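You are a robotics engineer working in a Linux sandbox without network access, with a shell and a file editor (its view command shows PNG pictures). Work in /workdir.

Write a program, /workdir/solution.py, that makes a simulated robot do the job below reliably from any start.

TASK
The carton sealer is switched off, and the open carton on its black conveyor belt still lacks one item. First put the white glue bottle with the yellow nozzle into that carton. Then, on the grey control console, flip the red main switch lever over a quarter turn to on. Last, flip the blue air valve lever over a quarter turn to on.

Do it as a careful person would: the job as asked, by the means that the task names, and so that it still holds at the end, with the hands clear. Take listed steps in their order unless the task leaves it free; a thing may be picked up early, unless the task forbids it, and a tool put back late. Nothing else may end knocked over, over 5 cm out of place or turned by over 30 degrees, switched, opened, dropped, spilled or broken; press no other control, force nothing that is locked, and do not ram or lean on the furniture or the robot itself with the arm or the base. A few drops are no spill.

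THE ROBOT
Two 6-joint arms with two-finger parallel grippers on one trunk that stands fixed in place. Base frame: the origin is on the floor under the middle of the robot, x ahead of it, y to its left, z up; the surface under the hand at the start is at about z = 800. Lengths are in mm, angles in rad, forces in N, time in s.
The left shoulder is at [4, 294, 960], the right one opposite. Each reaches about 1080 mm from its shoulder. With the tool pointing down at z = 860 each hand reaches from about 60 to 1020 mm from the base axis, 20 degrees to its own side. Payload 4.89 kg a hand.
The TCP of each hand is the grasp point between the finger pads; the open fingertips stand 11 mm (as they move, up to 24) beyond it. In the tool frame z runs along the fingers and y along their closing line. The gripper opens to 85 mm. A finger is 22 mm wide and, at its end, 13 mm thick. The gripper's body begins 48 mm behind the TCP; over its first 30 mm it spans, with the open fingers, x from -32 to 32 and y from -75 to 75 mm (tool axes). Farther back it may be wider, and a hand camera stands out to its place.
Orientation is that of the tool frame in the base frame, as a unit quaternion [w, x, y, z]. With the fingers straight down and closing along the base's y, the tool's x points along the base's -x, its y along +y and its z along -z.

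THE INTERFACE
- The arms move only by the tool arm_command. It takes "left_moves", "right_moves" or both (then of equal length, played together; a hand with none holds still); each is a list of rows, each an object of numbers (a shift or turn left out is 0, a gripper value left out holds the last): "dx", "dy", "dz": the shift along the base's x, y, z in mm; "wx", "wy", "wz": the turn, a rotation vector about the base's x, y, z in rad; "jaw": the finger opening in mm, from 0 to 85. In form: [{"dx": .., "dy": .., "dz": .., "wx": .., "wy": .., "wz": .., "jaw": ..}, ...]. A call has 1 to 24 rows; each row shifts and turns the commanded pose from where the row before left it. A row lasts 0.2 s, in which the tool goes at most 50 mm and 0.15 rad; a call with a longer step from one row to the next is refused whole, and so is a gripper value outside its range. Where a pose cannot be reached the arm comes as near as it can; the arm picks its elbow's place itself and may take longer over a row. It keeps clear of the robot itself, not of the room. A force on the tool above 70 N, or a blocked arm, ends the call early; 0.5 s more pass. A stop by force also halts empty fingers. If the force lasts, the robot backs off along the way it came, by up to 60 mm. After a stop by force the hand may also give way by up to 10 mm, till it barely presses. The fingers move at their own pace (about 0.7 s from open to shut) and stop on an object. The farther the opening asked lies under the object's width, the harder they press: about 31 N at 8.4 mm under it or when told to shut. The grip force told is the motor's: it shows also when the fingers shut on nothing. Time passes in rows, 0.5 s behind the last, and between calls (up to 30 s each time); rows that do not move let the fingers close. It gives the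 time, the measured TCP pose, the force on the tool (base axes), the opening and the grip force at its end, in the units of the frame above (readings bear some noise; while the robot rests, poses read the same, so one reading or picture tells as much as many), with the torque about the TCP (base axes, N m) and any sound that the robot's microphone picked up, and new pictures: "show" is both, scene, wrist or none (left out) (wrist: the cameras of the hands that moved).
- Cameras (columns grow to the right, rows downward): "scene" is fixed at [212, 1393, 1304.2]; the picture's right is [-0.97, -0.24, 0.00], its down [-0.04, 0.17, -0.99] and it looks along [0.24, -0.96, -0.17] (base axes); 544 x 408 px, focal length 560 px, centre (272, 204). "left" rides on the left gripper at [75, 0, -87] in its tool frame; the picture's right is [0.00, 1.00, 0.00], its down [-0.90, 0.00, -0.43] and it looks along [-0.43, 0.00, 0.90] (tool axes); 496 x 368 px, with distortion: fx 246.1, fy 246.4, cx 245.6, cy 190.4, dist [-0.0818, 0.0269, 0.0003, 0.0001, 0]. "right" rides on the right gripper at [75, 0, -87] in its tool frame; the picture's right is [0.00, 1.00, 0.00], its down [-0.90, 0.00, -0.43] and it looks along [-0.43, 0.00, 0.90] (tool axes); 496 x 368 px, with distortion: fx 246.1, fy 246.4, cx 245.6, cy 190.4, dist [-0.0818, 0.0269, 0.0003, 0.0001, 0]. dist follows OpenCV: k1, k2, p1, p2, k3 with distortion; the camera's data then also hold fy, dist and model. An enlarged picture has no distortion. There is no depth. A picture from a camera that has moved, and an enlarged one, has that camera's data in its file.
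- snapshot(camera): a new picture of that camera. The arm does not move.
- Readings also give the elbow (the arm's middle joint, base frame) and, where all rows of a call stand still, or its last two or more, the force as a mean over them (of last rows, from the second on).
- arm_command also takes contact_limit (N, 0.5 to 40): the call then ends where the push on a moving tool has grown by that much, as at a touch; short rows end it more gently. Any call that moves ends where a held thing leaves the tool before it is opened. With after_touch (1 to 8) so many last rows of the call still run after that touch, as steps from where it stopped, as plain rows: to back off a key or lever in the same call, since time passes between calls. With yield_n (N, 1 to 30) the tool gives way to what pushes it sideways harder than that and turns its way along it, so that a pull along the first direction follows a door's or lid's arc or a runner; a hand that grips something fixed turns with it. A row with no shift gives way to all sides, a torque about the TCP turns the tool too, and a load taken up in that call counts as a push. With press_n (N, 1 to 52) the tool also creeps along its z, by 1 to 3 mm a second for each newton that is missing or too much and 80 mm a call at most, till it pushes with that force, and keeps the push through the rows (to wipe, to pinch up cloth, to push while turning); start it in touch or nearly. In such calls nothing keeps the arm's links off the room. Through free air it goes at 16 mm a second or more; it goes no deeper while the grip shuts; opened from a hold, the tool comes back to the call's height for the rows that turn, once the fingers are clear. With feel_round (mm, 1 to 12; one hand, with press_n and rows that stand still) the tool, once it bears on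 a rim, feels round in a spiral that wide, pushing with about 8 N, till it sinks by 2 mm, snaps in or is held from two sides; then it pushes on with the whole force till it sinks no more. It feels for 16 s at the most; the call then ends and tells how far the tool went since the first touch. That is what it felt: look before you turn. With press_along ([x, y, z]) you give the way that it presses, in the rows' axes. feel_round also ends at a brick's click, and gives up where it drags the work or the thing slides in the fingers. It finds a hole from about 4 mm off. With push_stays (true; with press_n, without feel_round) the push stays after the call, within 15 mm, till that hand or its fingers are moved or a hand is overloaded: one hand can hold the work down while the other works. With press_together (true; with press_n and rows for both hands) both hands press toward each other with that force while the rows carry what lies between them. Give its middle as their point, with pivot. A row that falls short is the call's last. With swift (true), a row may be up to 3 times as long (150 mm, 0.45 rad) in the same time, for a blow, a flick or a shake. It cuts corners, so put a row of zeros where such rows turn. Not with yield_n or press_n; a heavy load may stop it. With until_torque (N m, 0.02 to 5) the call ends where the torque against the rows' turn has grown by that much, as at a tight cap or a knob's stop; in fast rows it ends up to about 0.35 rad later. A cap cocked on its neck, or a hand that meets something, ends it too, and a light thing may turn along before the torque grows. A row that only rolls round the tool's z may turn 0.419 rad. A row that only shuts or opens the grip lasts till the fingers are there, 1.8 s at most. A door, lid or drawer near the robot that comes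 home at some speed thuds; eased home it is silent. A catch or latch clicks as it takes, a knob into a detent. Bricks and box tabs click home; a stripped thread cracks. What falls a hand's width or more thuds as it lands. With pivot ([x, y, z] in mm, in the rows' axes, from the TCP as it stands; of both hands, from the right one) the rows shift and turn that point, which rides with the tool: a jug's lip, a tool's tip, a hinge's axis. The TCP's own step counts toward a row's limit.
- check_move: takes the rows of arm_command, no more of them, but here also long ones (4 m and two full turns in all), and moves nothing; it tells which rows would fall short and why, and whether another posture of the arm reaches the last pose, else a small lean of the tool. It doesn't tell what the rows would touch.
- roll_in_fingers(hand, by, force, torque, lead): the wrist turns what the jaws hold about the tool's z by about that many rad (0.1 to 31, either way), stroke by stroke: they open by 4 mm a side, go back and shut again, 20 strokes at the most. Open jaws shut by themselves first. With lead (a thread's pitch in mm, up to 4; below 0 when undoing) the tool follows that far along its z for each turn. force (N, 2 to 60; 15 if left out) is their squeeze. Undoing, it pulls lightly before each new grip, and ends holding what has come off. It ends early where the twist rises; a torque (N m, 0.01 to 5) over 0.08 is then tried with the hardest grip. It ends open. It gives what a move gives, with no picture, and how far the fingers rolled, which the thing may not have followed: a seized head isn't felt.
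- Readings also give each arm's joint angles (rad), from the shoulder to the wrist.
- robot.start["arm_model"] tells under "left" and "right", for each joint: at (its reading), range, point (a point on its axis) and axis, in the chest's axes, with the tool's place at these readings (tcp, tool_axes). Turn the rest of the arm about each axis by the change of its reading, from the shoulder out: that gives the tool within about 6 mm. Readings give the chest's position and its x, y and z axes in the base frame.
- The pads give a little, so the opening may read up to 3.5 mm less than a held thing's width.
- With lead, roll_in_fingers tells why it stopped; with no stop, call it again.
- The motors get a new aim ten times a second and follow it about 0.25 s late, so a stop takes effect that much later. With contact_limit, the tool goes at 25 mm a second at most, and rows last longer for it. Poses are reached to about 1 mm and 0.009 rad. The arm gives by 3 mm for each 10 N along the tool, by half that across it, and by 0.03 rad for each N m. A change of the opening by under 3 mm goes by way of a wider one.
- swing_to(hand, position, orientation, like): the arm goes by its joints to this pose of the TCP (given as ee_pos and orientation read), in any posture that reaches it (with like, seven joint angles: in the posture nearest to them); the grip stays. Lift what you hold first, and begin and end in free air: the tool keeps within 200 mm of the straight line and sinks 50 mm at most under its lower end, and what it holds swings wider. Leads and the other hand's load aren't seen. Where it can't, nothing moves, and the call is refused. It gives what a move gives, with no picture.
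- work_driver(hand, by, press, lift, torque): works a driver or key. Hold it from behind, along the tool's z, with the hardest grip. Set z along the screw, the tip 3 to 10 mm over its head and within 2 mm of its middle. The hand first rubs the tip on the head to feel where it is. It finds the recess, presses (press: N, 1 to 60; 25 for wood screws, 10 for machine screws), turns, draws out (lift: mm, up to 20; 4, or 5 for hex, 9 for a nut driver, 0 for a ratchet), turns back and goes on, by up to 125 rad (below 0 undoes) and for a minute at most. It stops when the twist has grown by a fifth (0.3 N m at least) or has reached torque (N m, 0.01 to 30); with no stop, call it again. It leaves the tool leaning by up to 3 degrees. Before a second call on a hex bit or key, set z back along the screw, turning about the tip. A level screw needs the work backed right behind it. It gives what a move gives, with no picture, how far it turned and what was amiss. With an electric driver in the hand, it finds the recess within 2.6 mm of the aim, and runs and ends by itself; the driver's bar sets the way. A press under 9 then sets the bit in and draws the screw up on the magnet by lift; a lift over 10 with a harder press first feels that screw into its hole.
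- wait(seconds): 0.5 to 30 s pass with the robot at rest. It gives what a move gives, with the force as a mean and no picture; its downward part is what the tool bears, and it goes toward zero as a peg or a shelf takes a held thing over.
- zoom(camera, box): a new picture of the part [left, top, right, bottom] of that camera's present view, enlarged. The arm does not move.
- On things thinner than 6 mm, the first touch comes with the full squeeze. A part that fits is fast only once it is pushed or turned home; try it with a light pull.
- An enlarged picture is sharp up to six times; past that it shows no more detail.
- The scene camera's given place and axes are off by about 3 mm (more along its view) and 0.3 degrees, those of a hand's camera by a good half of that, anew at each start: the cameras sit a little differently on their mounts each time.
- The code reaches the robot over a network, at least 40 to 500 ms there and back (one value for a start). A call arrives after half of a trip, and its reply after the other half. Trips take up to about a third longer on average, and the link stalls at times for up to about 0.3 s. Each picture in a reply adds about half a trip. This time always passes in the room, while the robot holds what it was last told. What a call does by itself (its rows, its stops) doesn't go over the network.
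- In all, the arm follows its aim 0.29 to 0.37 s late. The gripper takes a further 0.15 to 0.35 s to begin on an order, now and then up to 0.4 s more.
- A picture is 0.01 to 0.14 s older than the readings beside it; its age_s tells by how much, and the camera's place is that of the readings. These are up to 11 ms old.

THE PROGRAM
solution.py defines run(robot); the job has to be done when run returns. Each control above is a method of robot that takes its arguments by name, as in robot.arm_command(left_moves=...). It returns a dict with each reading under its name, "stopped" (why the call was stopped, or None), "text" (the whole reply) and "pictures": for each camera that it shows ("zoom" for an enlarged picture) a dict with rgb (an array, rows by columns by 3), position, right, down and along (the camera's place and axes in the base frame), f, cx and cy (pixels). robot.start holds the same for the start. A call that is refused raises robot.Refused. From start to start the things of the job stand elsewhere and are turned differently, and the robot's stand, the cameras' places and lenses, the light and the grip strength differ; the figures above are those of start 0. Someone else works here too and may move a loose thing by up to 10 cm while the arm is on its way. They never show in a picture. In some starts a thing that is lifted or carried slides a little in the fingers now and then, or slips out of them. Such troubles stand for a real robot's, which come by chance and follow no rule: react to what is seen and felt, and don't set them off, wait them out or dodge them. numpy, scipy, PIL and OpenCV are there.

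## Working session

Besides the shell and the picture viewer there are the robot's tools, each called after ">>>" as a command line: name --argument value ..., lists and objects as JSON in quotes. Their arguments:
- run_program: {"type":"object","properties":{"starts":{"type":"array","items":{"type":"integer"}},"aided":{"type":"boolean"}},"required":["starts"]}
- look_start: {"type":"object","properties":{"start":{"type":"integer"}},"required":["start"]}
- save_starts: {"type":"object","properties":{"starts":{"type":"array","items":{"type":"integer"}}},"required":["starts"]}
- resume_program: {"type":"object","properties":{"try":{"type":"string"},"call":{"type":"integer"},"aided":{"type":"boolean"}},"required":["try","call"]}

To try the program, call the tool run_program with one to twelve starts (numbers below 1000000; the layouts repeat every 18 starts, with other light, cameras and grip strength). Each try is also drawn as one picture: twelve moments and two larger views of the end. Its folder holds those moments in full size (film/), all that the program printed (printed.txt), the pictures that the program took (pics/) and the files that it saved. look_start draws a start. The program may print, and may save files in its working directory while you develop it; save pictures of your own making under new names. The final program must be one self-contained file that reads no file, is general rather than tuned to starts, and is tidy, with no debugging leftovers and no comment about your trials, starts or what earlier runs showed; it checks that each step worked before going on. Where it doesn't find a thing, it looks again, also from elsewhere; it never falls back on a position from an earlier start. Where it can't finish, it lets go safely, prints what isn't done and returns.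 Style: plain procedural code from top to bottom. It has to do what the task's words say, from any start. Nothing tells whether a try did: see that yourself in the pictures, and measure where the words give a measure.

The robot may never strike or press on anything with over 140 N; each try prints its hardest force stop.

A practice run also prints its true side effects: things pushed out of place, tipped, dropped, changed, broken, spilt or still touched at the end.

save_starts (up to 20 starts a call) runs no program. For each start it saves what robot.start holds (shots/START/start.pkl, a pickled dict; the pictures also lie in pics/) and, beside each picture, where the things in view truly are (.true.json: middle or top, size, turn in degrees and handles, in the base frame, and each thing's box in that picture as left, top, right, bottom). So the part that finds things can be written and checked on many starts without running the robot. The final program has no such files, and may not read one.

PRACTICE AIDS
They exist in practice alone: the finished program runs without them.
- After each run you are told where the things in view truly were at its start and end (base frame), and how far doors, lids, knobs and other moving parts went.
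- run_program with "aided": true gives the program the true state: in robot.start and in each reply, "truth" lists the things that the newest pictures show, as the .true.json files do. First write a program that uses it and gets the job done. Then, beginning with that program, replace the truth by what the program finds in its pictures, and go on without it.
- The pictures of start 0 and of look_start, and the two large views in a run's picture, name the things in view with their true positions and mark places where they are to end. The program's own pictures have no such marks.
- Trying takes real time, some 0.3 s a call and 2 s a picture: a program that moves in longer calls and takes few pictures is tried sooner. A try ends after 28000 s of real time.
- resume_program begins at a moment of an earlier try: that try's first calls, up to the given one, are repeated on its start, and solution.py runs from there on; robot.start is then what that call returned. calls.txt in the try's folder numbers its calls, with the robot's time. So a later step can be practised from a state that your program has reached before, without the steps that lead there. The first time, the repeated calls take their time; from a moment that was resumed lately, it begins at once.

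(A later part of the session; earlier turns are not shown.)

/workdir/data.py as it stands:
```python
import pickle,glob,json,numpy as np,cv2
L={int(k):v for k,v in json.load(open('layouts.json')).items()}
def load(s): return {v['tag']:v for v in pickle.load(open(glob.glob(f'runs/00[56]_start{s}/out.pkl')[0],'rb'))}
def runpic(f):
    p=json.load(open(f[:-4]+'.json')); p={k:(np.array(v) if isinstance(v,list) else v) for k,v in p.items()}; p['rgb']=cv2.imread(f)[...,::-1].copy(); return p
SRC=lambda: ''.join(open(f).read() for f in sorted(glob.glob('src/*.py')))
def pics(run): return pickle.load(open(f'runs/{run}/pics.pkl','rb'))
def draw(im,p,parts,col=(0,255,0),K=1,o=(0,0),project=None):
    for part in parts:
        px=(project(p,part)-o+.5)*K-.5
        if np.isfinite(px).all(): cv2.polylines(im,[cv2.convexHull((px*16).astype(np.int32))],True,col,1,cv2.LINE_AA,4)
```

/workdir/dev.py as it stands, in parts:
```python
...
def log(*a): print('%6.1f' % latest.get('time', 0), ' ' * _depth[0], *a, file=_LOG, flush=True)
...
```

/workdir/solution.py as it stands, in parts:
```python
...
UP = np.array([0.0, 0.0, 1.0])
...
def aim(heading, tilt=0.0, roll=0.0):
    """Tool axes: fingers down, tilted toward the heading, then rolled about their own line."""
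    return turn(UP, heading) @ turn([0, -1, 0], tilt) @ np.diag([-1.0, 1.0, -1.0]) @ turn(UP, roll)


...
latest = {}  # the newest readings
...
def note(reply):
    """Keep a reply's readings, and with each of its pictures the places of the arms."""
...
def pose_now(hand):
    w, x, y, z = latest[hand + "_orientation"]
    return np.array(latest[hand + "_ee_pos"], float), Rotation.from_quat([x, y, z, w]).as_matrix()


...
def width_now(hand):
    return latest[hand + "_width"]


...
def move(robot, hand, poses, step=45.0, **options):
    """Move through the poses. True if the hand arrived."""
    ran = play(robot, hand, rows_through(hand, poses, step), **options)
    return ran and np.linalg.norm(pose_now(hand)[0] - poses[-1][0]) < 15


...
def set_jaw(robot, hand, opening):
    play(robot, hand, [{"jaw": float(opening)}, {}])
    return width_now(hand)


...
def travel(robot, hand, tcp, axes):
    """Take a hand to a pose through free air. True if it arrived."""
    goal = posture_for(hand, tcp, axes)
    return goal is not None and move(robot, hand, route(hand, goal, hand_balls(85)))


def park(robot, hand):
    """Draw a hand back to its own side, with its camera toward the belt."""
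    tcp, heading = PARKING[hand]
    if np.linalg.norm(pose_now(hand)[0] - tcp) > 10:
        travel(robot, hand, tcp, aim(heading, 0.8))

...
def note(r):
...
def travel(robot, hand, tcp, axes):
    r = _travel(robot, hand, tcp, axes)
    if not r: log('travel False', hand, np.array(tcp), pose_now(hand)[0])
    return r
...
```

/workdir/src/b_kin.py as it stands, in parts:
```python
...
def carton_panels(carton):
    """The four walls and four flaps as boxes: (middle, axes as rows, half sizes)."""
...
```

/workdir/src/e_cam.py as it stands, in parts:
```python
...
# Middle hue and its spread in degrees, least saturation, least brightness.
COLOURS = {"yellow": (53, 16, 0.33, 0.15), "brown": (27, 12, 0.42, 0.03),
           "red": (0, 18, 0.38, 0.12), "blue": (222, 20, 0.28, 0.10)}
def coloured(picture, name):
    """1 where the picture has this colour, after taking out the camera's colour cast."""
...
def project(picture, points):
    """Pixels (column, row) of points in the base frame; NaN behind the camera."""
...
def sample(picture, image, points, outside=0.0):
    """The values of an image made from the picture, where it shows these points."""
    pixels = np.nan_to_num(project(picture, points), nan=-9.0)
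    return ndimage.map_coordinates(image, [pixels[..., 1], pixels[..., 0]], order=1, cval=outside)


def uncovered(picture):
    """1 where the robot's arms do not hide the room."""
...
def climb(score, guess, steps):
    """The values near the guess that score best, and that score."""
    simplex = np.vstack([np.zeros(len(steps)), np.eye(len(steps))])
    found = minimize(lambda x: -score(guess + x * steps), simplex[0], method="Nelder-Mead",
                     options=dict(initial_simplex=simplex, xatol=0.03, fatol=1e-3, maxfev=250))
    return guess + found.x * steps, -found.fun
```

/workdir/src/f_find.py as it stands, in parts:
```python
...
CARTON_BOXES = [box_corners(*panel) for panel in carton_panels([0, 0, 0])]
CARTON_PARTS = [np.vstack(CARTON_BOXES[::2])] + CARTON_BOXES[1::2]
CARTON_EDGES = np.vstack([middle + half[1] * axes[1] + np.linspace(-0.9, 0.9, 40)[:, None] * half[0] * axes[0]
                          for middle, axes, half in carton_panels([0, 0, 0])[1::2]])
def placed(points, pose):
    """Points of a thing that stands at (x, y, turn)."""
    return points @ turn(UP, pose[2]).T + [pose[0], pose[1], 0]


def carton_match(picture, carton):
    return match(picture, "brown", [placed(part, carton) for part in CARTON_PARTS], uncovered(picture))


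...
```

```bash
cd /workdir && cat > v.py <<'E'
from data import *
import re
for d in sorted(glob.glob('runs/01[1235]_start*')):
    lines=open(d+'/log.txt').read().split('\n'); P=pics(d[5:]); yaw=None; hand=None; inh=None
    for i,l in enumerate(lines):
        m=re.search(r'TRUTH craft glue bottle \[(.*)\]',l)
        if m: yaw=float(m[1].split()[3])
        m=re.search(r'in hand \[(.*)\]',l)
        if m: inh=m[1]
        m=re.search(r'width (\w+) ([\d.]+) z ([\d.]+)',l)
        if m: hand,w,z=m[1],m[2],m[3]
        if re.search(r'grip_cap\s+-> True',l):
            t=float(l.split()[0]); p=min(P,key=lambda p:abs(p['time']-t)); R=p['pose'][hand][1]
            ang=(np.degrees(np.arctan2(R[1,1],R[0,1]))-yaw+90)%180-90
            nxt=' '.join(lines[i+1:i+5]); seat=re.findall(r'cap_in_hand\s+-> (\S+)',nxt)
            print(d[5:],hand[0],'w',w,'z',z,'inhand',inh,'tilt %.0f'%np.degrees(np.arcsin(R[2,0])),'closing-wide %.0f'%ang,seat,'LOST' if 'width' in nxt and 'DEV' not in nxt else '')
E
python3 v.py
```

```text
011_start0 l w 29.3 z 951.6 inhand -12.43   0.31  62.53 tilt 15 closing-wide 24 ['-1.56', '-1.80', '-0.81', '-1.28'] 
011_start16 r w 29.7 z 951.0 inhand -18.16  -1.41  60.33 tilt 18 closing-wide -60 ['-5.21', '-3.68', '-5.12', '-4.83'] 
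012_start1 l w 29.6 z 950.9 inhand -21.45  -1.7   59.11 tilt 21 closing-wide 75 ['-4.30', '-6.79', '-5.56', '-5.35'] 
012_start11 l w 29.2 z 952.3 inhand  1.43 -1.31 64.27 tilt -2 closing-wide 80 ['0.21', '0.33', '0.41', '0.70'] 
012_start2 l w 29.3 z 951.2 inhand 19.23  0.7  60.21 tilt -17 closing-wide -30 ['-1.13', '-1.77', '-1.26', '-1.38'] 
012_start3 l w 29.7 z 951.9 inhand -5.96  1.29 63.61 tilt 5 closing-wide -17 ['1.51', '1.66', '1.07', '1.47'] 
012_start4 l w 29.4 z 952.1 inhand -18.91   1.85  61.57 tilt 23 closing-wide 36 ['4.11', '4.43', '4.56', '4.40'] 
012_start5 l w 29.7 z 951.3 inhand -16.63   0.82  61.11 tilt 17 closing-wide 75 ['-1.06', '-0.04', '-1.20', '-0.04'] 
012_start6 l w 29.7 z 951.5 inhand -18.13   1.83  60.85 tilt 18 closing-wide -88 ['1.26', '1.32', '1.45', '1.40'] 
012_start7 l w 29.6 z 951.1 inhand  8.82 -0.87 62.66 tilt -12 closing-wide -88 ['-1.49', '-1.44', '-1.38', '-1.51'] 
013_start13 l w 29.2 z 953.6 inhand -14.21   1.5   64.3  tilt 18 closing-wide -82 ['4.01', '4.95', '3.12'] 
013_start13 l w 30.1 z 952.8 inhand -14.21   1.5   64.3  tilt 18 closing-wide -74 ['1.54', '1.57', '0.59', '0.80'] 
013_start5 l w 29.6 z 951.9 inhand -17.35   1.68  61.5  tilt 17 closing-wide 75 ['-0.63', '0.65', '-0.85'] 
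013_start5 l w 29.5 z 950.8 inhand -17.35   1.68  61.5  tilt 17 closing-wide 53 ['-0.92', '-2.67', '-2.06', '-1.64'] 
013_start5 l w 29.6 z 951.6 inhand -17.35   1.68  61.5  tilt 17 closing-wide 50 ['-1.09', '0.31', '-1.00', '-0.53'] 
013_start9 l w 29.5 z 949.5 inhand -7.22  1.14 61.26 tilt 2 closing-wide 18 ['-5.10', '-5.27', '-5.17'] 
015_start10 r w 29.5 z 955.3 inhand -12.26  -2.29  66.34 tilt 15 closing-wide -61 ['7.00', '5.84', '4.33', '6.78'] 
015_start12 l w 29.0 z 952.4 inhand -4.28  0.43 64.26 tilt 4 closing-wide -60 ['2.37', '1.66', '1.98'] 
015_start13 l w 29.4 z 954.8 inhand -14.57  -0.93  65.42 tilt 17 closing-wide -75 ['4.10', '4.56', '4.04', '5.48'] 
015_start14 l w 29.4 z 951.6 inhand -16.86  -1.4   61.37 tilt 18 closing-wide 11 ['1.55'] LOST
015_start14 l w 29.2 z 950.6 inhand -17.74  -1.21  60.05 tilt 18 closing-wide 10 ['-7.20'] LOST
015_start14 l w 29.2 z 951.1 inhand -16.52  -1.05  60.95 tilt 18 closing-wide 9 ['0.30', '1.19', '0.22', '-1.13'] 
015_start15 l w 29.1 z 951.3 inhand 13.33 -0.41 61.94 tilt -14 closing-wide 85 ['0.81', '0.39', '-0.05', '-0.40'] 
015_start17 r w 29.5 z 952.0 inhand -9.93 -1.34 63.39 tilt 13 closing-wide -17 ['1.91', '2.23', '2.10', '1.20'] 
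015_start3 l w 29.8 z 951.3 inhand -6.44  1.06 62.97 tilt 5 closing-wide -17 ['0.13'] LOST
015_start3 l w 29.3 z 953.1 inhand -6.11  0.98 64.81 tilt 4 closing-wide -12 ['2.17', '2.00', '2.31', '2.23'] 
015_start8 l w 29.9 z 951.5 inhand  2.76  1.19 64.45 tilt -4 closing-wide 19 ['-0.11', '-0.21', '-0.48', '-0.68'] 
015_start9 l w 29.9 z 949.9 inhand -7.29  0.67 61.66 tilt 2 closing-wide 19 ['-4.91'] LOST
015_start9 l w 29.2 z 949.1 inhand -4.86 -0.16 60.96 tilt 2 closing-wide 25 ['-3.73'] LOST
015_start9 l w 29.1 z 954.5 inhand -5.52 -0.14 66.34 tilt 2 closing-wide 25 ['0.42', '0.62', '0.51'] 
```

```bash
cd /workdir && cat > exp.py <<'E'

def bottle(robot):
    r=note(robot.snapshot(camera='scene'))
    for t in r['truth']:
        if t['name']=='craft glue bottle': return np.array(t.get('centre',t.get('top')),float),np.radians(t['yaw']),t.get('tilt',0)
def run(robot):
    note(robot.start); h='left'
    park(robot,'right')
    c,yaw,_=bottle(robot)
    travel(robot,h,[*c[:2],1100],aim(0)); set_jaw(robot,h,70)
    for ang in (0,45,90):
        for pads in (11,4,16,11,4):
            c,yaw,tilt=bottle(robot)
            if tilt>10: print('fallen'); return
            hd=(yaw+np.radians(ang)-np.pi/2+np.pi/2)%np.pi-np.pi/2
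            R=aim(hd); p=np.array([*c[:2],941+pads])
            move(robot,h,[(p+45*UP,R)]); move(robot,h,[(p,R)],10,contact_limit=5)
            z0=pose_now(h)[0][2]-p[2]
            w=set_jaw(robot,h,0); z1=pose_now(h)[0][2]-p[2]; F=latest['left_wrist_force']; ff=latest['left_finger_force']
            move(robot,h,[(p+40*UP,R)],12); w2=width_now(h); F2=latest['left_wrist_force']; c2=bottle(robot)[0]
            print(ang,pads,'dz %.1f %.1f w %.1f grip %.0f Fz %.1f | w %.1f Fz %.1f rose %.0f of %.0f'%(z0,z1,w,ff,F[2],w2,F2[2],c2[2]-c[2],pose_now(h)[0][2]-p[2]-z1))
            if w2>25: move(robot,h,[(p-2*UP,R)],5,contact_limit=3)
            set_jaw(robot,h,70); move(robot,h,[(p+45*UP,R)])
E
cat src/*.py exp.py > solution.py
```

```text
(no output)
```

>>> run_program --starts '[5,14]' --aided true

```text
start 5: the program ran to its end; ended at 229 s after 140 calls; force stops 0; side effects: none; picture: runs/016_start5/film.png
truly, at the start (base frame, mm): craft glue bottle middle [381.0, 25.0, 887.0], turned -23.0 degrees; main switch middle [640.0, -20.0, 872.0], turned to 0.0 degrees (shut 0.0, open 90.0); air valve middle [640.0, -100.0, 872.0], turned to 0.0 degrees (shut 0.0, open 90.0)
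truly, at the end (base frame, mm): craft glue bottle middle [389.0, 24.0, 887.0], turned -23.0 degrees; main switch middle [640.0, -20.0, 872.0], turned to 0.0 degrees (shut 0.0, open 90.0); air valve middle [640.0, -100.0, 872.0], turned to 0.0 degrees (shut 0.0, open 90.0); start button middle [555.0, -15.0, 866.0], slid to -0.0 (shut 0.0, open 5.0); stop button middle [555.0, -70.0, 866.0], slid to -0.0 (shut 0.0, open 5.0); box of wood screws middle [528.0, 110.0, 826.0], turned -87.0 degrees; reset button middle [555.0, -125.0, 866.0], slid to -0.0 (shut 0.0, open 5.0); light bulb box middle [523.0, 240.0, 859.0], turned -82.0 degrees; jog button middle [555.0, -180.0, 866.0], slid to -0.0 (shut 0.0, open 5.0); box of wood screws middle [623.0, 110.0, 826.0], turned -94.0 degrees; arm button middle [555.0, -235.0, 866.0], slid to -0.0 (shut 0.0, open 5.0); speed dial middle [640.0, -175.0, 872.0], turned to 45.0 degrees (shut 0.0, open 90.0); box of wood screws middle [623.0, 250.0, 826.0], turned -88.0 degrees; light bulb box middle [528.0, 340.0, 859.0], turned -96.0 degrees; counter zero button middle [555.0, -290.0, 866.0], slid to -0.0 (shut 0.0, open 5.0); front emergency stop middle [565.0, -355.0, 886.0], slid to 0.0 (shut 0.0, open 8.0)
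truly, parts that move: main switch turns from 0 (shut) to 90 (open) degrees: 0 at the start, 0 to 0 on the way, 0 at the end; air valve turns from 0 (shut) to 90 (open) degrees: 0 at the start, 0 to 0 on the way, 0 at the end; start button slides from 0 (shut) to 5 (open) mm: -0 at the start, -0 to -0 on the way, -0 at the end; stop button slides from 0 (shut) to 5 (open) mm: -0 at the start, -0 to -0 on the way, -0 at the end; reset button slides from 0 (shut) to 5 (open) mm: -0 at the start, -0 to -0 on the way, -0 at the end; jog button slides from 0 (shut) to 5 (open) mm: -0 at the start, -0 to -0 on the way, -0 at the end; arm button slides from 0 (shut) to 5 (open) mm: -0 at the start, -0 to -0 on the way, -0 at the end; speed dial turns from 0 (shut) to 90 (open) degrees: 45 at the start, 45 to 45 on the way, 45 at the end
0 11 dz 0.0 -0.1 w 29.3 grip 44 Fz 0.4 | w 29.3 Fz -2.7 rose 41 of 40
0 4 dz -0.4 0.7 w 30.9 grip 44 Fz 2.4 | w 29.6 Fz -1.8 rose 37 of 38
0 16 dz 0.4 -0.2 w 29.6 grip 44 Fz -0.3 | w 29.6 Fz -3.6 rose 42 of 41
0 11 dz -0.2 0.0 w 29.7 grip 44 Fz 1.0 | w 29.7 Fz -3.1 rose 40 of 39
0 4 dz 0.5 1.6 w 29.6 grip 44 Fz 2.3 | w 29.6 Fz -3.0 rose 38 of 37
45 11 dz 0.4 0.3 w 29.2 grip 44 Fz -1.0 | w 29.2 Fz -2.4 rose 40 of 40
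45 4 dz 0.2 0.3 w 30.0 grip 44 Fz 0.8 | w 30.0 Fz -2.4 rose 40 of 39
45 16 dz 0.6 0.6 w 29.1 grip 44 Fz 0.2 | w 29.1 Fz -2.6 rose 40 of 39
45 11 dz 0.1 0.2 w 29.2 grip 44 Fz 0.2 | w 29.2 Fz -2.1 rose 40 of 39
45 4 dz 0.4 0.8 w 29.2 grip 44 Fz 0.9 | w 29.2 Fz -2.8 rose 39 of 38
90 11 dz 0.1 0.1 w 29.4 grip 44 Fz -0.2 | w 29.4 Fz -3.1 rose 41 of 40
90 4 dz 0.3 0.4 w 29.3 grip 44 Fz 0.6 | w 29.3 Fz -2.7 rose 40 of 39
90 16 dz 0.0 0.1 w 29.5 grip 44 Fz 1.0 | w 29.5 Fz -3.0 rose 41 of 40
90 11 dz -0.5 -0.3 w 29.5 grip 44 Fz -0.1 | w 29.5 Fz -2.6 rose 41 of 40
90 4 dz -0.9 -0.8 w 29.4 grip 43 Fz 1.2 | w 29.4 Fz -2.9 rose 41 of 41

start 14: the program ran to its end; ended at 229 s after 134 calls; force stops 0; side effects: none; picture: runs/016_start14/film.png
truly, at the start (base frame, mm): craft glue bottle middle [364.0, 144.0, 887.0], turned -121.0 degrees; main switch middle [590.0, -70.0, 872.0], turned to 0.0 degrees (shut 0.0, open 90.0); air valve middle [590.0, -150.0, 872.0], turned to 0.0 degrees (shut 0.0, open 90.0)
truly, at the end (base frame, mm): craft glue bottle middle [353.0, 159.0, 887.0], turned -120.0 degrees; main switch middle [590.0, -70.0, 872.0], turned to 0.0 degrees (shut 0.0, open 90.0); air valve middle [590.0, -150.0, 872.0], turned to 0.0 degrees (shut 0.0, open 90.0); light bulb box middle [505.0, 238.0, 859.0], turned -82.0 degrees; box of wood screws middle [510.0, 108.0, 826.0], turned -87.0 degrees; light bulb box middle [510.0, 338.0, 859.0], turned -96.0 degrees; start button middle [505.0, -65.0, 866.0], slid to -0.0 (shut 0.0, open 5.0); box of wood screws middle [605.0, 108.0, 826.0], turned -94.0 degrees; box of wood screws middle [605.0, 248.0, 826.0], turned -88.0 degrees; stop button middle [505.0, -120.0, 866.0],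 slid to -0.0 (shut 0.0, open 5.0); light bulb box middle [610.0, 378.0, 859.0], turned -86.0 degrees; small wax polish tin middle [510.0, 448.0, 836.0], turned -80.0 degrees; reset button middle [505.0, -175.0, 866.0], slid to -0.0 (shut 0.0, open 5.0); jog button middle [505.0, -230.0, 866.0], slid to -0.0 (shut 0.0, open 5.0); leading flap of the open carton middle [763.0, 76.0, 1113.0], turned to 17.0 degrees (shut 90.0, open 0.0); small enamel tin middle [610.0, 488.0, 836.0], turned -105.0 degrees
truly, parts that move: main switch turns from 0 (shut) to 90 (open) degrees: 0 at the start, 0 to 0 on the way, 0 at the end; air valve turns from 0 (shut) to 90 (open) degrees: 0 at the start, 0 to 0 on the way, 0 at the end; start button slides from 0 (shut) to 5 (open) mm: -0 at the start, -0 to -0 on the way, -0 at the end; stop button slides from 0 (shut) to 5 (open) mm: -0 at the start, -0 to -0 on the way, -0 at the end; leading flap of the open carton turns from 90 (shut) to 0 (open) degrees: 17 at the start, 17 to 17 on the way, 17 at the end; reset button slides from 0 (shut) to 5 (open) mm: -0 at the start, -0 to -0 on the way, -0 at the end; front flap of the open carton turns from 90 (shut) to 0 (open) degrees: -2 at the start, -2 to -2 on the way, -2 at the end; jog button slides from 0 (shut) to 5 (open) mm: -0 at the start, -0 to -0 on the way, -0 at the end
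0 11 dz 0.9 0.9 w 29.6 grip 35 Fz -0.1 | w 29.6 Fz -2.0 rose 39 of 38
0 4 dz -0.7 1.6 w 29.7 grip 35 Fz 4.5 | w 12.2 Fz 2.0 rose 1 of 38
0 16 dz -0.2 0.0 w 29.9 grip 35 Fz 0.0 | w 10.8 Fz -2.9 rose 7 of 39
0 11 dz -0.3 -0.2 w 29.5 grip 35 Fz 0.4 | w 29.5 Fz -3.0 rose 42 of 41
0 4 dz -0.4 1.5 w 30.1 grip 34 Fz 4.9 | w 12.8 Fz 2.1 rose 1 of 37
45 11 dz -0.1 -0.1 w 29.2 grip 35 Fz -0.1 | w 29.2 Fz -2.4 rose 41 of 40
45 4 dz -0.7 -0.2 w 30.3 grip 35 Fz 1.7 | w 28.7 Fz -2.6 rose 15 of 40
45 16 dz 0.8 0.9 w 29.2 grip 35 Fz 0.4 | w 8.9 Fz -2.1 rose 3 of 38
45 11 dz 0.9 0.9 w 29.4 grip 35 Fz 0.2 | w 29.4 Fz -2.8 rose 41 of 40
45 4 dz 0.3 0.7 w 29.7 grip 34 Fz 1.0 | w 13.8 Fz -2.4 rose 6 of 38
90 11 dz -0.3 -0.2 w 29.6 grip 35 Fz 0.2 | w 10.5 Fz -0.5 rose 1 of 40
90 4 dz 0.1 0.3 w 29.0 grip 35 Fz 0.4 | w 29.0 Fz -1.9 rose 40 of 40
90 16 dz 1.1 1.1 w 29.4 grip 34 Fz 0.8 | w 29.4 Fz -2.6 rose 41 of 40
90 11 dz 0.4 0.5 w 29.4 grip 35 Fz 0.7 | w 29.4 Fz -1.6 rose 40 of 39
90 4 dz 0.7 0.9 w 29.4 grip 35 Fz 0.5 | w 29.4 Fz -2.9 rose 41 of 40
```

```bash
cd /workdir && grep -n "carton" runs/015_start17/log.txt | head -5; cat > v.py <<'E'
from data import *
exec(SRC())
np.set_printoptions(precision=2,suppress=True)
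print(L[17])
P=[p for p in pics('015_start17') if 15<p['time']<26.5]
print([(p['time'],p['cam']) for p in P])
ims=[]
good=np.array([894,27,np.radians(73)]); bad=np.array([885,0,4.43])
for p in P[-3:]:
    K=2 if p is P[-2] else 1
    im=cv2.resize(p['rgb'][...,::-1],None,fx=K,fy=K,interpolation=cv2.INTER_CUBIC); im=np.clip(im*1.5,0,255).astype(np.uint8)
    for c,col in ((good,(0,255,0)),(bad,(0,0,255))):
        draw(im,p,[placed(b,c) for b in CARTON_BOXES[1::2]],col,K,project=project)
        print(p['time'],p['cam'],'%.3f'%carton_match(p,c), climb(lambda q:carton_match(p,q),c,np.array([6,6,.03])))
    ims.append(im)
W=np.zeros((780,992+544,3),np.uint8); W[:736,:992]=ims[1]; W[:368,992:992+496]=ims[0]; W[370:778,992:]=ims[2]
cv2.imwrite('view/a.png',W)
E
python3 v.py
```

```text
7:  19.1    spot_carton  -> [900.1   23.38   1.28] 
8:  25.7    TRUTH open cartonF [894.  27.   0.  73.   0.]
9:  25.7    measure_carton  -> ([884.99  -0.05   4.43],0.87) (1.0s)
10:  25.7   find_carton  -> [884.99  -0.05   4.43] (2.1s)
25:  66.5    carton_moved  -> False 
{'carton': [894.0, 27.0, 73.0], 'bottle': [299.0, 252.0, 68.0], 'main': [590.0, -20.0]}
[(15.2, 'left'), (19.1, 'left'), (25.7, 'left'), (25.7, 'scene')]
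19.1 left 0.928 (array([900.02,  23.29,   1.28]), np.float64(0.9409894954312094))
19.1 left 0.855 (array([899.46,  23.26,   4.43]), np.float64(0.9080207522028058))
25.7 left 0.861 (array([894.26,  15.8 ,   1.34]), np.float64(0.8765129398926255))
25.7 left 0.866 (array([892.19,   0.26,   4.51]), np.float64(0.8841137414169628))
25.7 scene 0.910 (array([891.02,  16.19,   1.29]), np.float64(0.9245108072102881))
25.7 scene 0.894 (array([890.86,  15.87,   4.43]), np.float64(0.9222688174014556))
```

View /workdir/view/a.png

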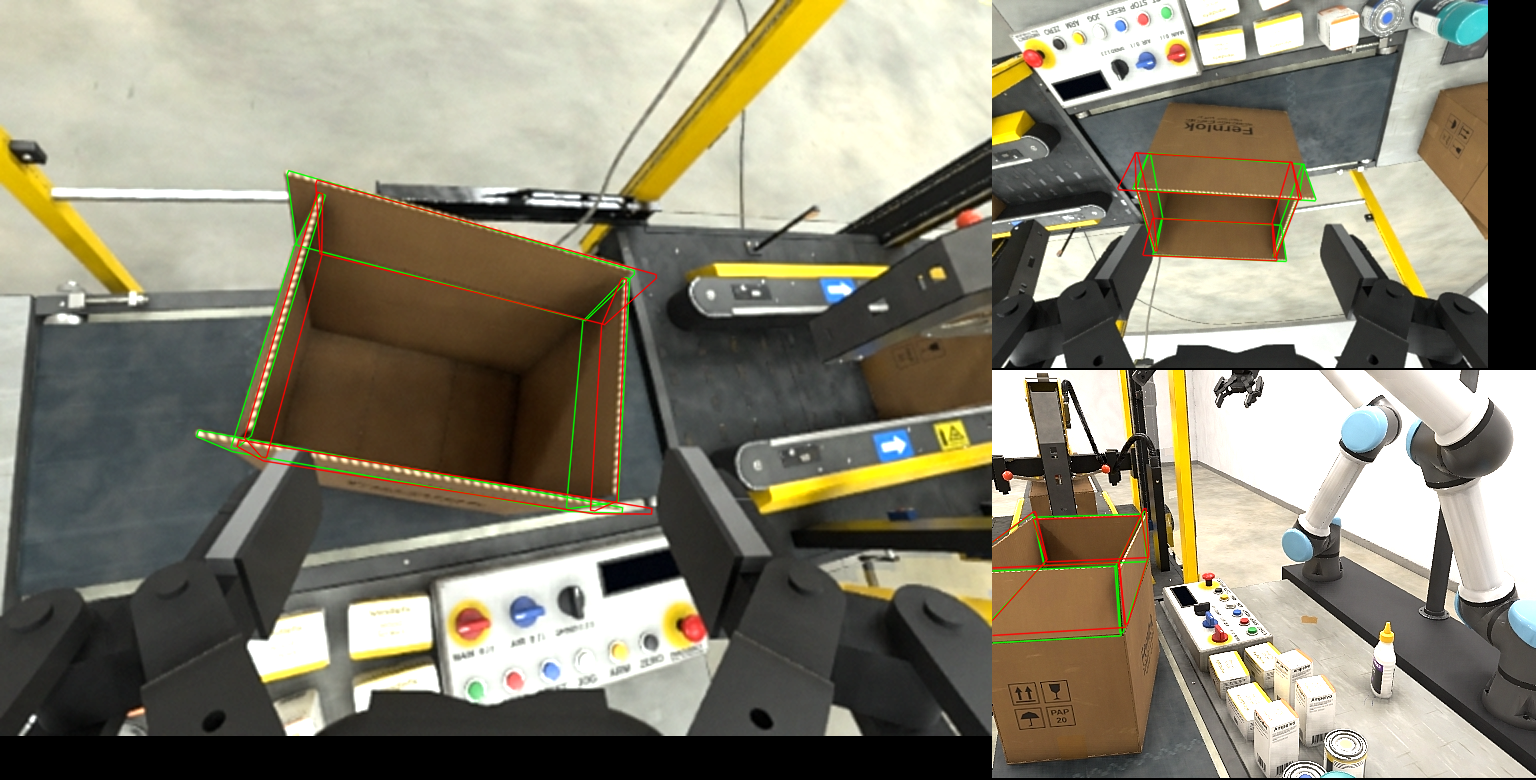

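```bash
cd /workdir && cat > v.py <<'E'
from data import *
exec(SRC())
import re
from multiprocessing import Pool
np.set_printoptions(precision=1,suppress=True)
EDG=np.vstack([middle + half[1] * axes[1] + np.linspace(-0.98, 0.98, 40)[:, None] * half[0] * axes[0] for middle, axes, half in carton_panels([0, 0, 0])[1::2]])
def one(d):
    s=int(d.split('start')[1]); txt=open(d+'/log.txt').read()
    t1=float(re.search(r'([\d.]+) +spot_carton +-> \[',txt)[1]); t2=float(re.search(r'([\d.]+) +measure_carton',txt)[1])
    P=pics(d[5:]); a,b=[[p for p in P if abs(p['time']-t)<.06 and p['cam']=='left'][0] for t in (t1,t2)]
    c=np.array(L[s%18]['carton']); c[2]=np.radians(c[2])
    coloured(b,'brown'); light = np.log(b["hsv"][..., 2] + 0.1)
    ridges = cv2.GaussianBlur(np.minimum(cv2.morphologyEx(light, cv2.MORPH_TOPHAT, np.ones((7, 7))), 0.5), (0, 0), 1.2)
    out=d[5:].ljust(12)+'%.2f %.2f '%(carton_match(a,c),carton_match(b,c))
    for w,E in ((0,CARTON_EDGES),(.5,EDG)):
        sc=lambda q:w*carton_match(a,q)+(1-w)*carton_match(b,q)+.5*sample(b,ridges,placed(E,q)).mean()
        lw=np.array([np.cos(c[2]),np.sin(c[2]),0]); r=[]
        for flip in (0,np.pi):
            r.append(max((climb(sc,c+[3,-3,flip]+k*lw,np.array([6,6,.03])) for k in (-25,0,25)),key=lambda f:f[1]))
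        out+=' | err %s margin %.3f'%((r[0][0]-c)*[1,1,57.3],r[0][1]-r[1][1])
    return out
for o in Pool(4).map(one,sorted(glob.glob('runs/01[1235]_start*'))): print(o)
E
python3 v.py
```

```text
011_start0  0.85 0.90  | err [-2.  -2.   0.6] margin 0.029 | err [-2.1 -1.6  0.7] margin 0.024
011_start16 0.93 0.84  | err [-0.   1.5  0.4] margin 0.006 | err [0.1 1.3 0.3] margin 0.051
012_start1  0.89 0.85  | err [ 0.2 -1.4 -0.3] margin 0.031 | err [ 0.4 -1.2 -0.4] margin 0.041
012_start11 0.89 0.89  | err [-2.7 -1.1 -0.3] margin 0.020 | err [-2.6 -1.3 -0.3] margin 0.011
012_start2  0.92 0.92  | err [-3.3  0.9  0.2] margin 0.103 | err [-3.4  1.1  0.4] margin 0.077
012_start3  0.92 0.83  | err [ 0.5  0.5 -0.3] margin 0.004 | err [ 1.1  0.3 -0.3] margin 0.056
012_start4  0.90 0.88  | err [-2.6  1.  -0.5] margin 0.012 | err [-2.5  0.8 -0.6] margin 0.018
012_start5  0.88 0.91  | err [2.1 1.1 0.3] margin 0.059 | err [2.1 1.4 0.2] margin 0.080
012_start6  0.76 0.91  | err [ 1.7 -1.5 -0.6] margin 0.096 | err [ 1.8 -1.3 -0.6] margin 0.085
012_start7  0.90 0.91  | err [ 0.4 -1.1  0.1] margin 0.080 | err [ 0.3 -1.2 -0. ] margin 0.079
013_start13 0.80 0.78  | err [-3.1 -0.5  0.8] margin -0.087 | err [-3.   0.   0.5] margin -0.005
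013_start5  0.87 0.90  | err [2.  1.4 0.4] margin 0.060 | err [1.8 1.8 0.2] margin 0.078
013_start9  0.93 0.82  | err [ 0.9 -0.5  0.4] margin 0.014 | err [ 1.3 -0.3  0.1] margin 0.040
015_start10 0.93 0.86  | err [ 0.1 -2.7  0.9] margin 0.017 | err [ 0.5 -2.6  0.8] margin 0.051
015_start12 0.93 0.85  | err [-0.3 -1.9 -0.4] margin 0.037 | err [ 0.1 -1.9 -0.6] margin 0.062
015_start13 0.80 0.78  | err [-3.2 -0.3  0.5] margin -0.087 | err [-3.3  0.1  0.5] margin -0.004
015_start14 0.76 0.82  | err [ 0.3 -1.3 -0.3] margin 0.046 | err [ 0.6 -1.4 -0.4] margin 0.061
015_start15 0.91 0.87  | err [-1.3 -3.8  0.9] margin 0.033 | err [-0.8 -3.5  0.6] margin 0.068
015_start17 0.93 0.86  | err [1.4 1.1 0.4] margin -0.006 | err [1.4 1.2 0.4] margin 0.038
015_start3  0.92 0.83  | err [ 0.3  0.6 -0.4] margin 0.004 | err [ 0.6  0.3 -0.2] margin 0.054
015_start8  0.88 0.89  | err [ 1.4 -0.8  0.2] margin 0.073 | err [ 1.1 -1.3  0. ] margin 0.078
015_start9  0.93 0.82  | err [1.  0.  0.2] margin 0.015 | err [ 1.3 -0.1  0. ] margin 0.041
```

```bash
cd /workdir && grep -h "measure_carton" runs/01[35]_start13/log.txt; cat > v.py <<'E'
from data import *
exec(SRC())
import re
rows=[]
for d in ('015_start13','012_start11','012_start4','015_start17'):
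    s=int(d.split('start')[1]); txt=open('runs/'+d+'/log.txt').read()
    t2=float(re.search(r'([\d.]+) +measure_carton',txt)[1])
    b=[p for p in pics(d) if abs(p['time']-t2)<.06 and p['cam']=='left'][0]
    c=np.array(L[s%18]['carton']); c[2]=np.radians(c[2])
    m=coloured(b,'brown'); light = np.log(b["hsv"][..., 2] + 0.1)
    ridges = cv2.GaussianBlur(np.minimum(cv2.morphologyEx(light, cv2.MORPH_TOPHAT, np.ones((7, 7))), 0.5), (0, 0), 1.2)
    im=np.clip(b['rgb'][...,::-1]*1.4,0,255).astype(np.uint8)
    mm=np.dstack([np.clip(ridges*700,0,255),m*120,m*120*uncovered(b)]).astype(np.uint8)
    draw(mm,b,[placed(q,c) for q in CARTON_PARTS],(0,0,255),1,project=project)
    rows.append(np.vstack([im[:300,60:440],mm[:300,60:440]]))
cv2.imwrite('view/a.png',np.hstack(rows))
E
python3 v.py
```

```text
  28.7    measure_carton  -> ([854.48 302.77   4.92],0.88) (1.2s)
  31.1    measure_carton  -> ([853.21 303.17   4.92],0.85) (1.1s)
  28.9    measure_carton  -> ([854.12 302.58   4.92],0.88) 
  31.1    measure_carton  -> ([853.19 303.17   4.92],0.85) 
```

View /workdir/view/a.png

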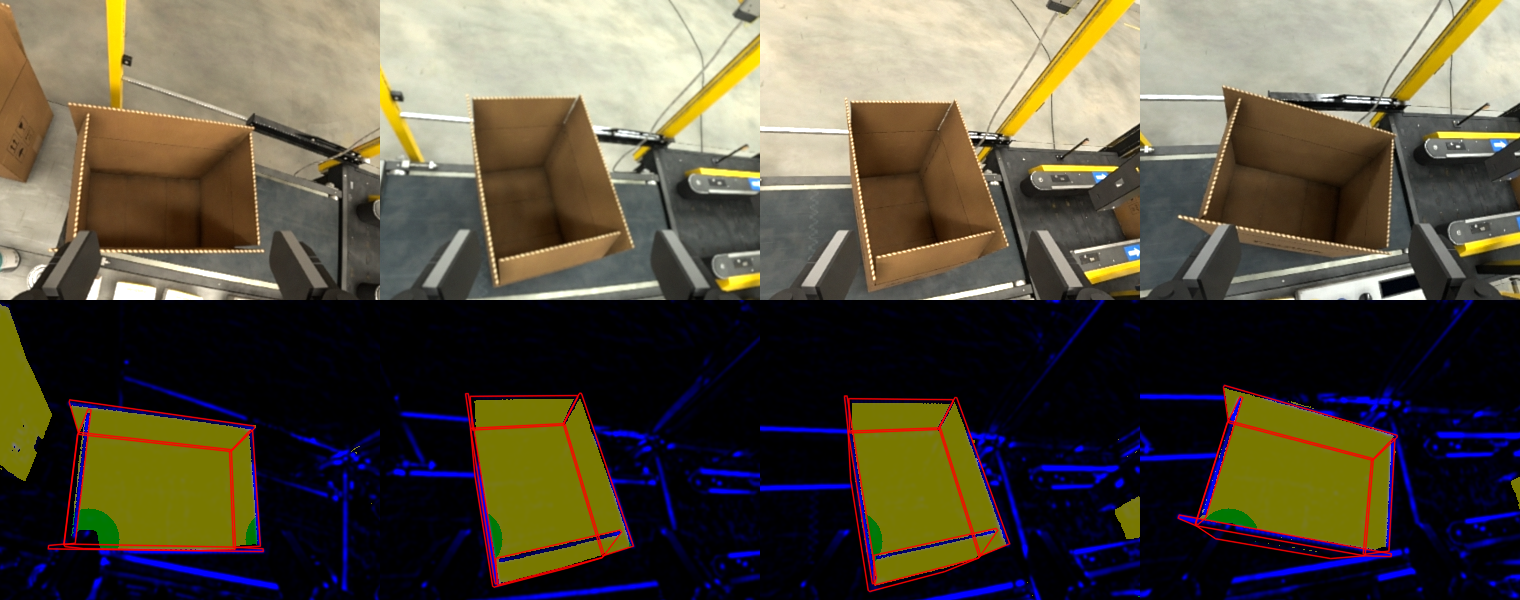

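```bash
cd /workdir && cat > v.py <<'E'
from data import *
exec(SRC())
import re
np.set_printoptions(precision=2,suppress=True)
for d in sorted(glob.glob('runs/01[125]_start*')):
    s=int(d.split('start')[1]); txt=open(d+'/log.txt').read()
    t1=float(re.search(r'([\d.]+) +spot_carton +-> \[',txt)[1]); t2=float(re.search(r'([\d.]+) +measure_carton',txt)[1])
    P=pics(d[5:]); c=np.array(L[s%18]['carton']); c[2]=np.radians(c[2]); out=str(s).ljust(3)
    for t in (t1,t2):
        b=[p for p in P if abs(p['time']-t)<.06 and p['cam']=='left'][0]
        coloured(b,'brown'); m=np.zeros(b['rgb'].shape[:2],np.uint8)
        for q in CARTON_PARTS: cv2.fillConvexPoly(m,cv2.convexHull(project(b,placed(q,c)).astype(np.int32)),1)
        u=uncovered(b)>0; i=(cv2.erode(m,np.ones((5,5)))>0)&u; o=(cv2.dilate(m,np.ones((61,61)))>0)&(cv2.dilate(m,np.ones((9,9)))==0)&u
        h,sa,v=np.moveaxis(b['hsv'],2,0); hn=np.abs(h-27)<13
        out+=' | in S %s H %s  out>.2,.25,.3,.42 %s'%(np.percentile(sa[i],[2,10,50]),np.percentile(h[i],[3,97]).round(),np.array([(hn&(sa>k))[o].mean() for k in (.2,.25,.3,.42)]))
    print(out.replace('0.','.').replace('out>.2,.25,.3,.42','out'))
E
python3 v.py
```

```text
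0   | in S [.36 .45 .49] H [28. 32.]  out [. . . .] | in S [.28 .47 .54] H [27. 31.]  out [. . . .]
16  | in S [.4  .49 .51] H [29. 33.]  out [. . . .] | in S [.3  .41 .54] H [27. 33.]  out [. . . .]
1   | in S [.36 .44 .48] H [28. 32.]  out [. . . .] | in S [.28 .42 .51] H [27. 32.]  out [. . . .]
11  | in S [.38 .47 .5 ] H [28. 32.]  out [. . . .] | in S [.27 .45 .53] H [27. 32.]  out [. . . .]
2   | in S [.33 .48 .51] H [28. 33.]  out [. . . .] | in S [.34 .47 .57] H [27. 32.]  out [.01 .   .   .  ]
3   | in S [.39 .49 .51] H [29. 33.]  out [. . . .] | in S [.31 .4  .54] H [27. 32.]  out [. . . .]
4   | in S [.31 .43 .51] H [28. 32.]  out [. . . .] | in S [.25 .46 .54] H [28. 32.]  out [. . . .]
5   | in S [.35 .48 .51] H [29. 33.]  out [. . . .] | in S [.36 .47 .53] H [27. 31.]  out [. . . .]
6   | in S [.4  .48 .5 ] H [29. 32.]  out [.12 .12 .12 .12] | in S [.43 .5  .57] H [27. 32.]  out [.01 .01 .01 .01]
7   | in S [.36 .47 .51] H [28. 32.]  out [. . . .] | in S [.33 .52 .59] H [26. 32.]  out [. . . .]
10  | in S [.41 .48 .5 ] H [29. 32.]  out [. . . .] | in S [.29 .45 .53] H [25. 31.]  out [. . . .]
12  | in S [.37 .5  .53] H [28. 33.]  out [. . . .] | in S [.3  .42 .57] H [24. 33.]  out [. . . .]
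13  | in S [.35 .47 .49] H [29. 32.]  out [.15 .15 .15 .15] | in S [.29 .48 .55] H [27. 32.]  out [.03 .03 .03 .02]
14  | in S [.36 .45 .49] H [28. 32.]  out [.04 .03 .03 .03] | in S [.33 .51 .56] H [24. 31.]  out [.01 .   .   .  ]
15  | in S [.35 .48 .5 ] H [29. 32.]  out [. . . .] | in S [.26 .45 .54] H [26. 32.]  out [. . . .]
17  | in S [.39 .47 .49] H [29. 32.]  out [. . . .] | in S [.31 .42 .55] H [26. 32.]  out [. . . .]
3   | in S [.39 .49 .51] H [29. 33.]  out [. . . .] | in S [.31 .4  .55] H [27. 32.]  out [. . . .]
8   | in S [.35 .43 .51] H [28. 33.]  out [. . . .] | in S [.34 .51 .59] H [27. 32.]  out [. . . .]
9   | in S [.38 .47 .5 ] H [28. 32.]  out [. . . .] | in S [.33 .41 .56] H [26. 32.]  out [. . . .]
```

```bash
cd /workdir && sed -i 's/"brown": (27, 12, 0.42, 0.03)/"brown": (28, 11, 0.26, 0.03)/' src/e_cam.py && cat > v.py <<'E'
from data import *
exec(SRC())
import re
from multiprocessing import Pool
np.set_printoptions(precision=1,suppress=True)
EDG=np.vstack([middle + half[1] * axes[1] + np.linspace(-0.98, 0.98, 40)[:, None] * half[0] * axes[0] for middle, axes, half in carton_panels([0, 0, 0])[1::2]])
def one(d):
    s=int(d.split('start')[1]); txt=open(d+'/log.txt').read()
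    t1=float(re.search(r'([\d.]+) +spot_carton +-> \[',txt)[1]); t2=float(re.search(r'([\d.]+) +measure_carton',txt)[1])
    P=pics(d[5:]); a,b=[[p for p in P if abs(p['time']-t)<.06 and p['cam']=='left'][0] for t in (t1,t2)]
    c=np.array(L[s%18]['carton']); c[2]=np.radians(c[2])
    coloured(b,'brown'); light = np.log(b["hsv"][..., 2] + 0.1)
    ridges = cv2.GaussianBlur(np.minimum(cv2.morphologyEx(light, cv2.MORPH_TOPHAT, np.ones((7, 7))), 0.5), (0, 0), 1.2)
    out=d[5:].ljust(12)+'%.2f %.2f '%(carton_match(a,c),carton_match(b,c))
    for w,E in ((0,EDG),(.5,EDG)):
        sc=lambda q:w*carton_match(a,q)+(1-w)*carton_match(b,q)+.5*sample(b,ridges,placed(E,q)).mean()
        lw=np.array([np.cos(c[2]),np.sin(c[2]),0]); r=[]
        for flip in (0,np.pi):
            r.append(max((climb(sc,c+[3,-3,flip]+k*lw,np.array([6,6,.03])) for k in (-25,0,25)),key=lambda f:f[1]))
        out+=' | %s m %.3f'%((r[0][0]-c)*[1,1,57.3],r[0][1]-r[1][1])
    return out
for o in Pool(4).map(one,sorted(glob.glob('runs/01[125]_start*'))): print(o)
E
python3 v.py
```

```text
011_start0  0.91 0.93  | [-2.4 -1.5  0.7] m 0.048 | [-2.  -1.7  0.6] m 0.052
011_start16 0.97 0.96  | [0.  1.3 0.3] m 0.041 | [-0.1  1.1  0.4] m 0.068
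012_start1  0.96 0.95  | [ 0.4 -1.3 -0.4] m 0.051 | [ 0.5 -1.4 -0.4] m 0.074
012_start11 0.97 0.96  | [-3.  -1.3 -0.2] m 0.049 | [-2.1 -1.2 -0.2] m 0.039
012_start2  0.96 0.94  | [-3.7  1.2  0.4] m 0.105 | [-3.4  0.8  0.4] m 0.083
012_start3  0.96 0.95  | [ 0.7  0.6 -0.2] m 0.037 | [ 0.8  0.4 -0.3] m 0.073
012_start4  0.95 0.95  | [-2.8  0.8 -0.3] m 0.044 | [-2.8  0.4 -0.5] m 0.042
012_start5  0.94 0.95  | [1.8 1.4 0.3] m 0.068 | [1.9 1.4 0.3] m 0.088
012_start6  0.78 0.93  | [ 1.9 -1.3 -0.6] m 0.105 | [ 1.8 -1.3 -0.6] m 0.094
012_start7  0.96 0.97  | [-0.1 -0.5  0.2] m 0.091 | [ 0.1 -0.8  0.2] m 0.086
015_start10 0.97 0.95  | [ 0.1 -2.8  0.8] m 0.031 | [ 0.3 -2.3  0.8] m 0.062
015_start12 0.97 0.96  | [-0.3 -1.9 -0.6] m 0.056 | [-0.1 -1.7 -0.6] m 0.074
015_start13 0.83 0.82  | [-3.1 -0.5  0.8] m -0.047 | [-3.2 -0.3  0.5] m 0.014
015_start14 0.80 0.86  | [ 0.2 -1.2 -0.3] m 0.058 | [ 0.4 -1.4 -0.4] m 0.075
015_start15 0.97 0.95  | [-0.9 -3.4  1. ] m 0.044 | [-0.8 -3.2  0.7] m 0.081
015_start17 0.97 0.96  | [1.6 1.  0.5] m 0.034 | [1.5 1.  0.5] m 0.059
015_start3  0.96 0.95  | [ 0.5  0.8 -0.2] m 0.035 | [ 0.4  0.3 -0.2] m 0.072
015_start8  0.96 0.96  | [ 1.3 -0.4  0.3] m 0.081 | [ 1.2 -1.2  0.1] m 0.078
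015_start9  0.98 0.96  | [ 0.8 -0.1  0.1] m 0.041 | [1.3 0.2 0.1] m 0.064
```

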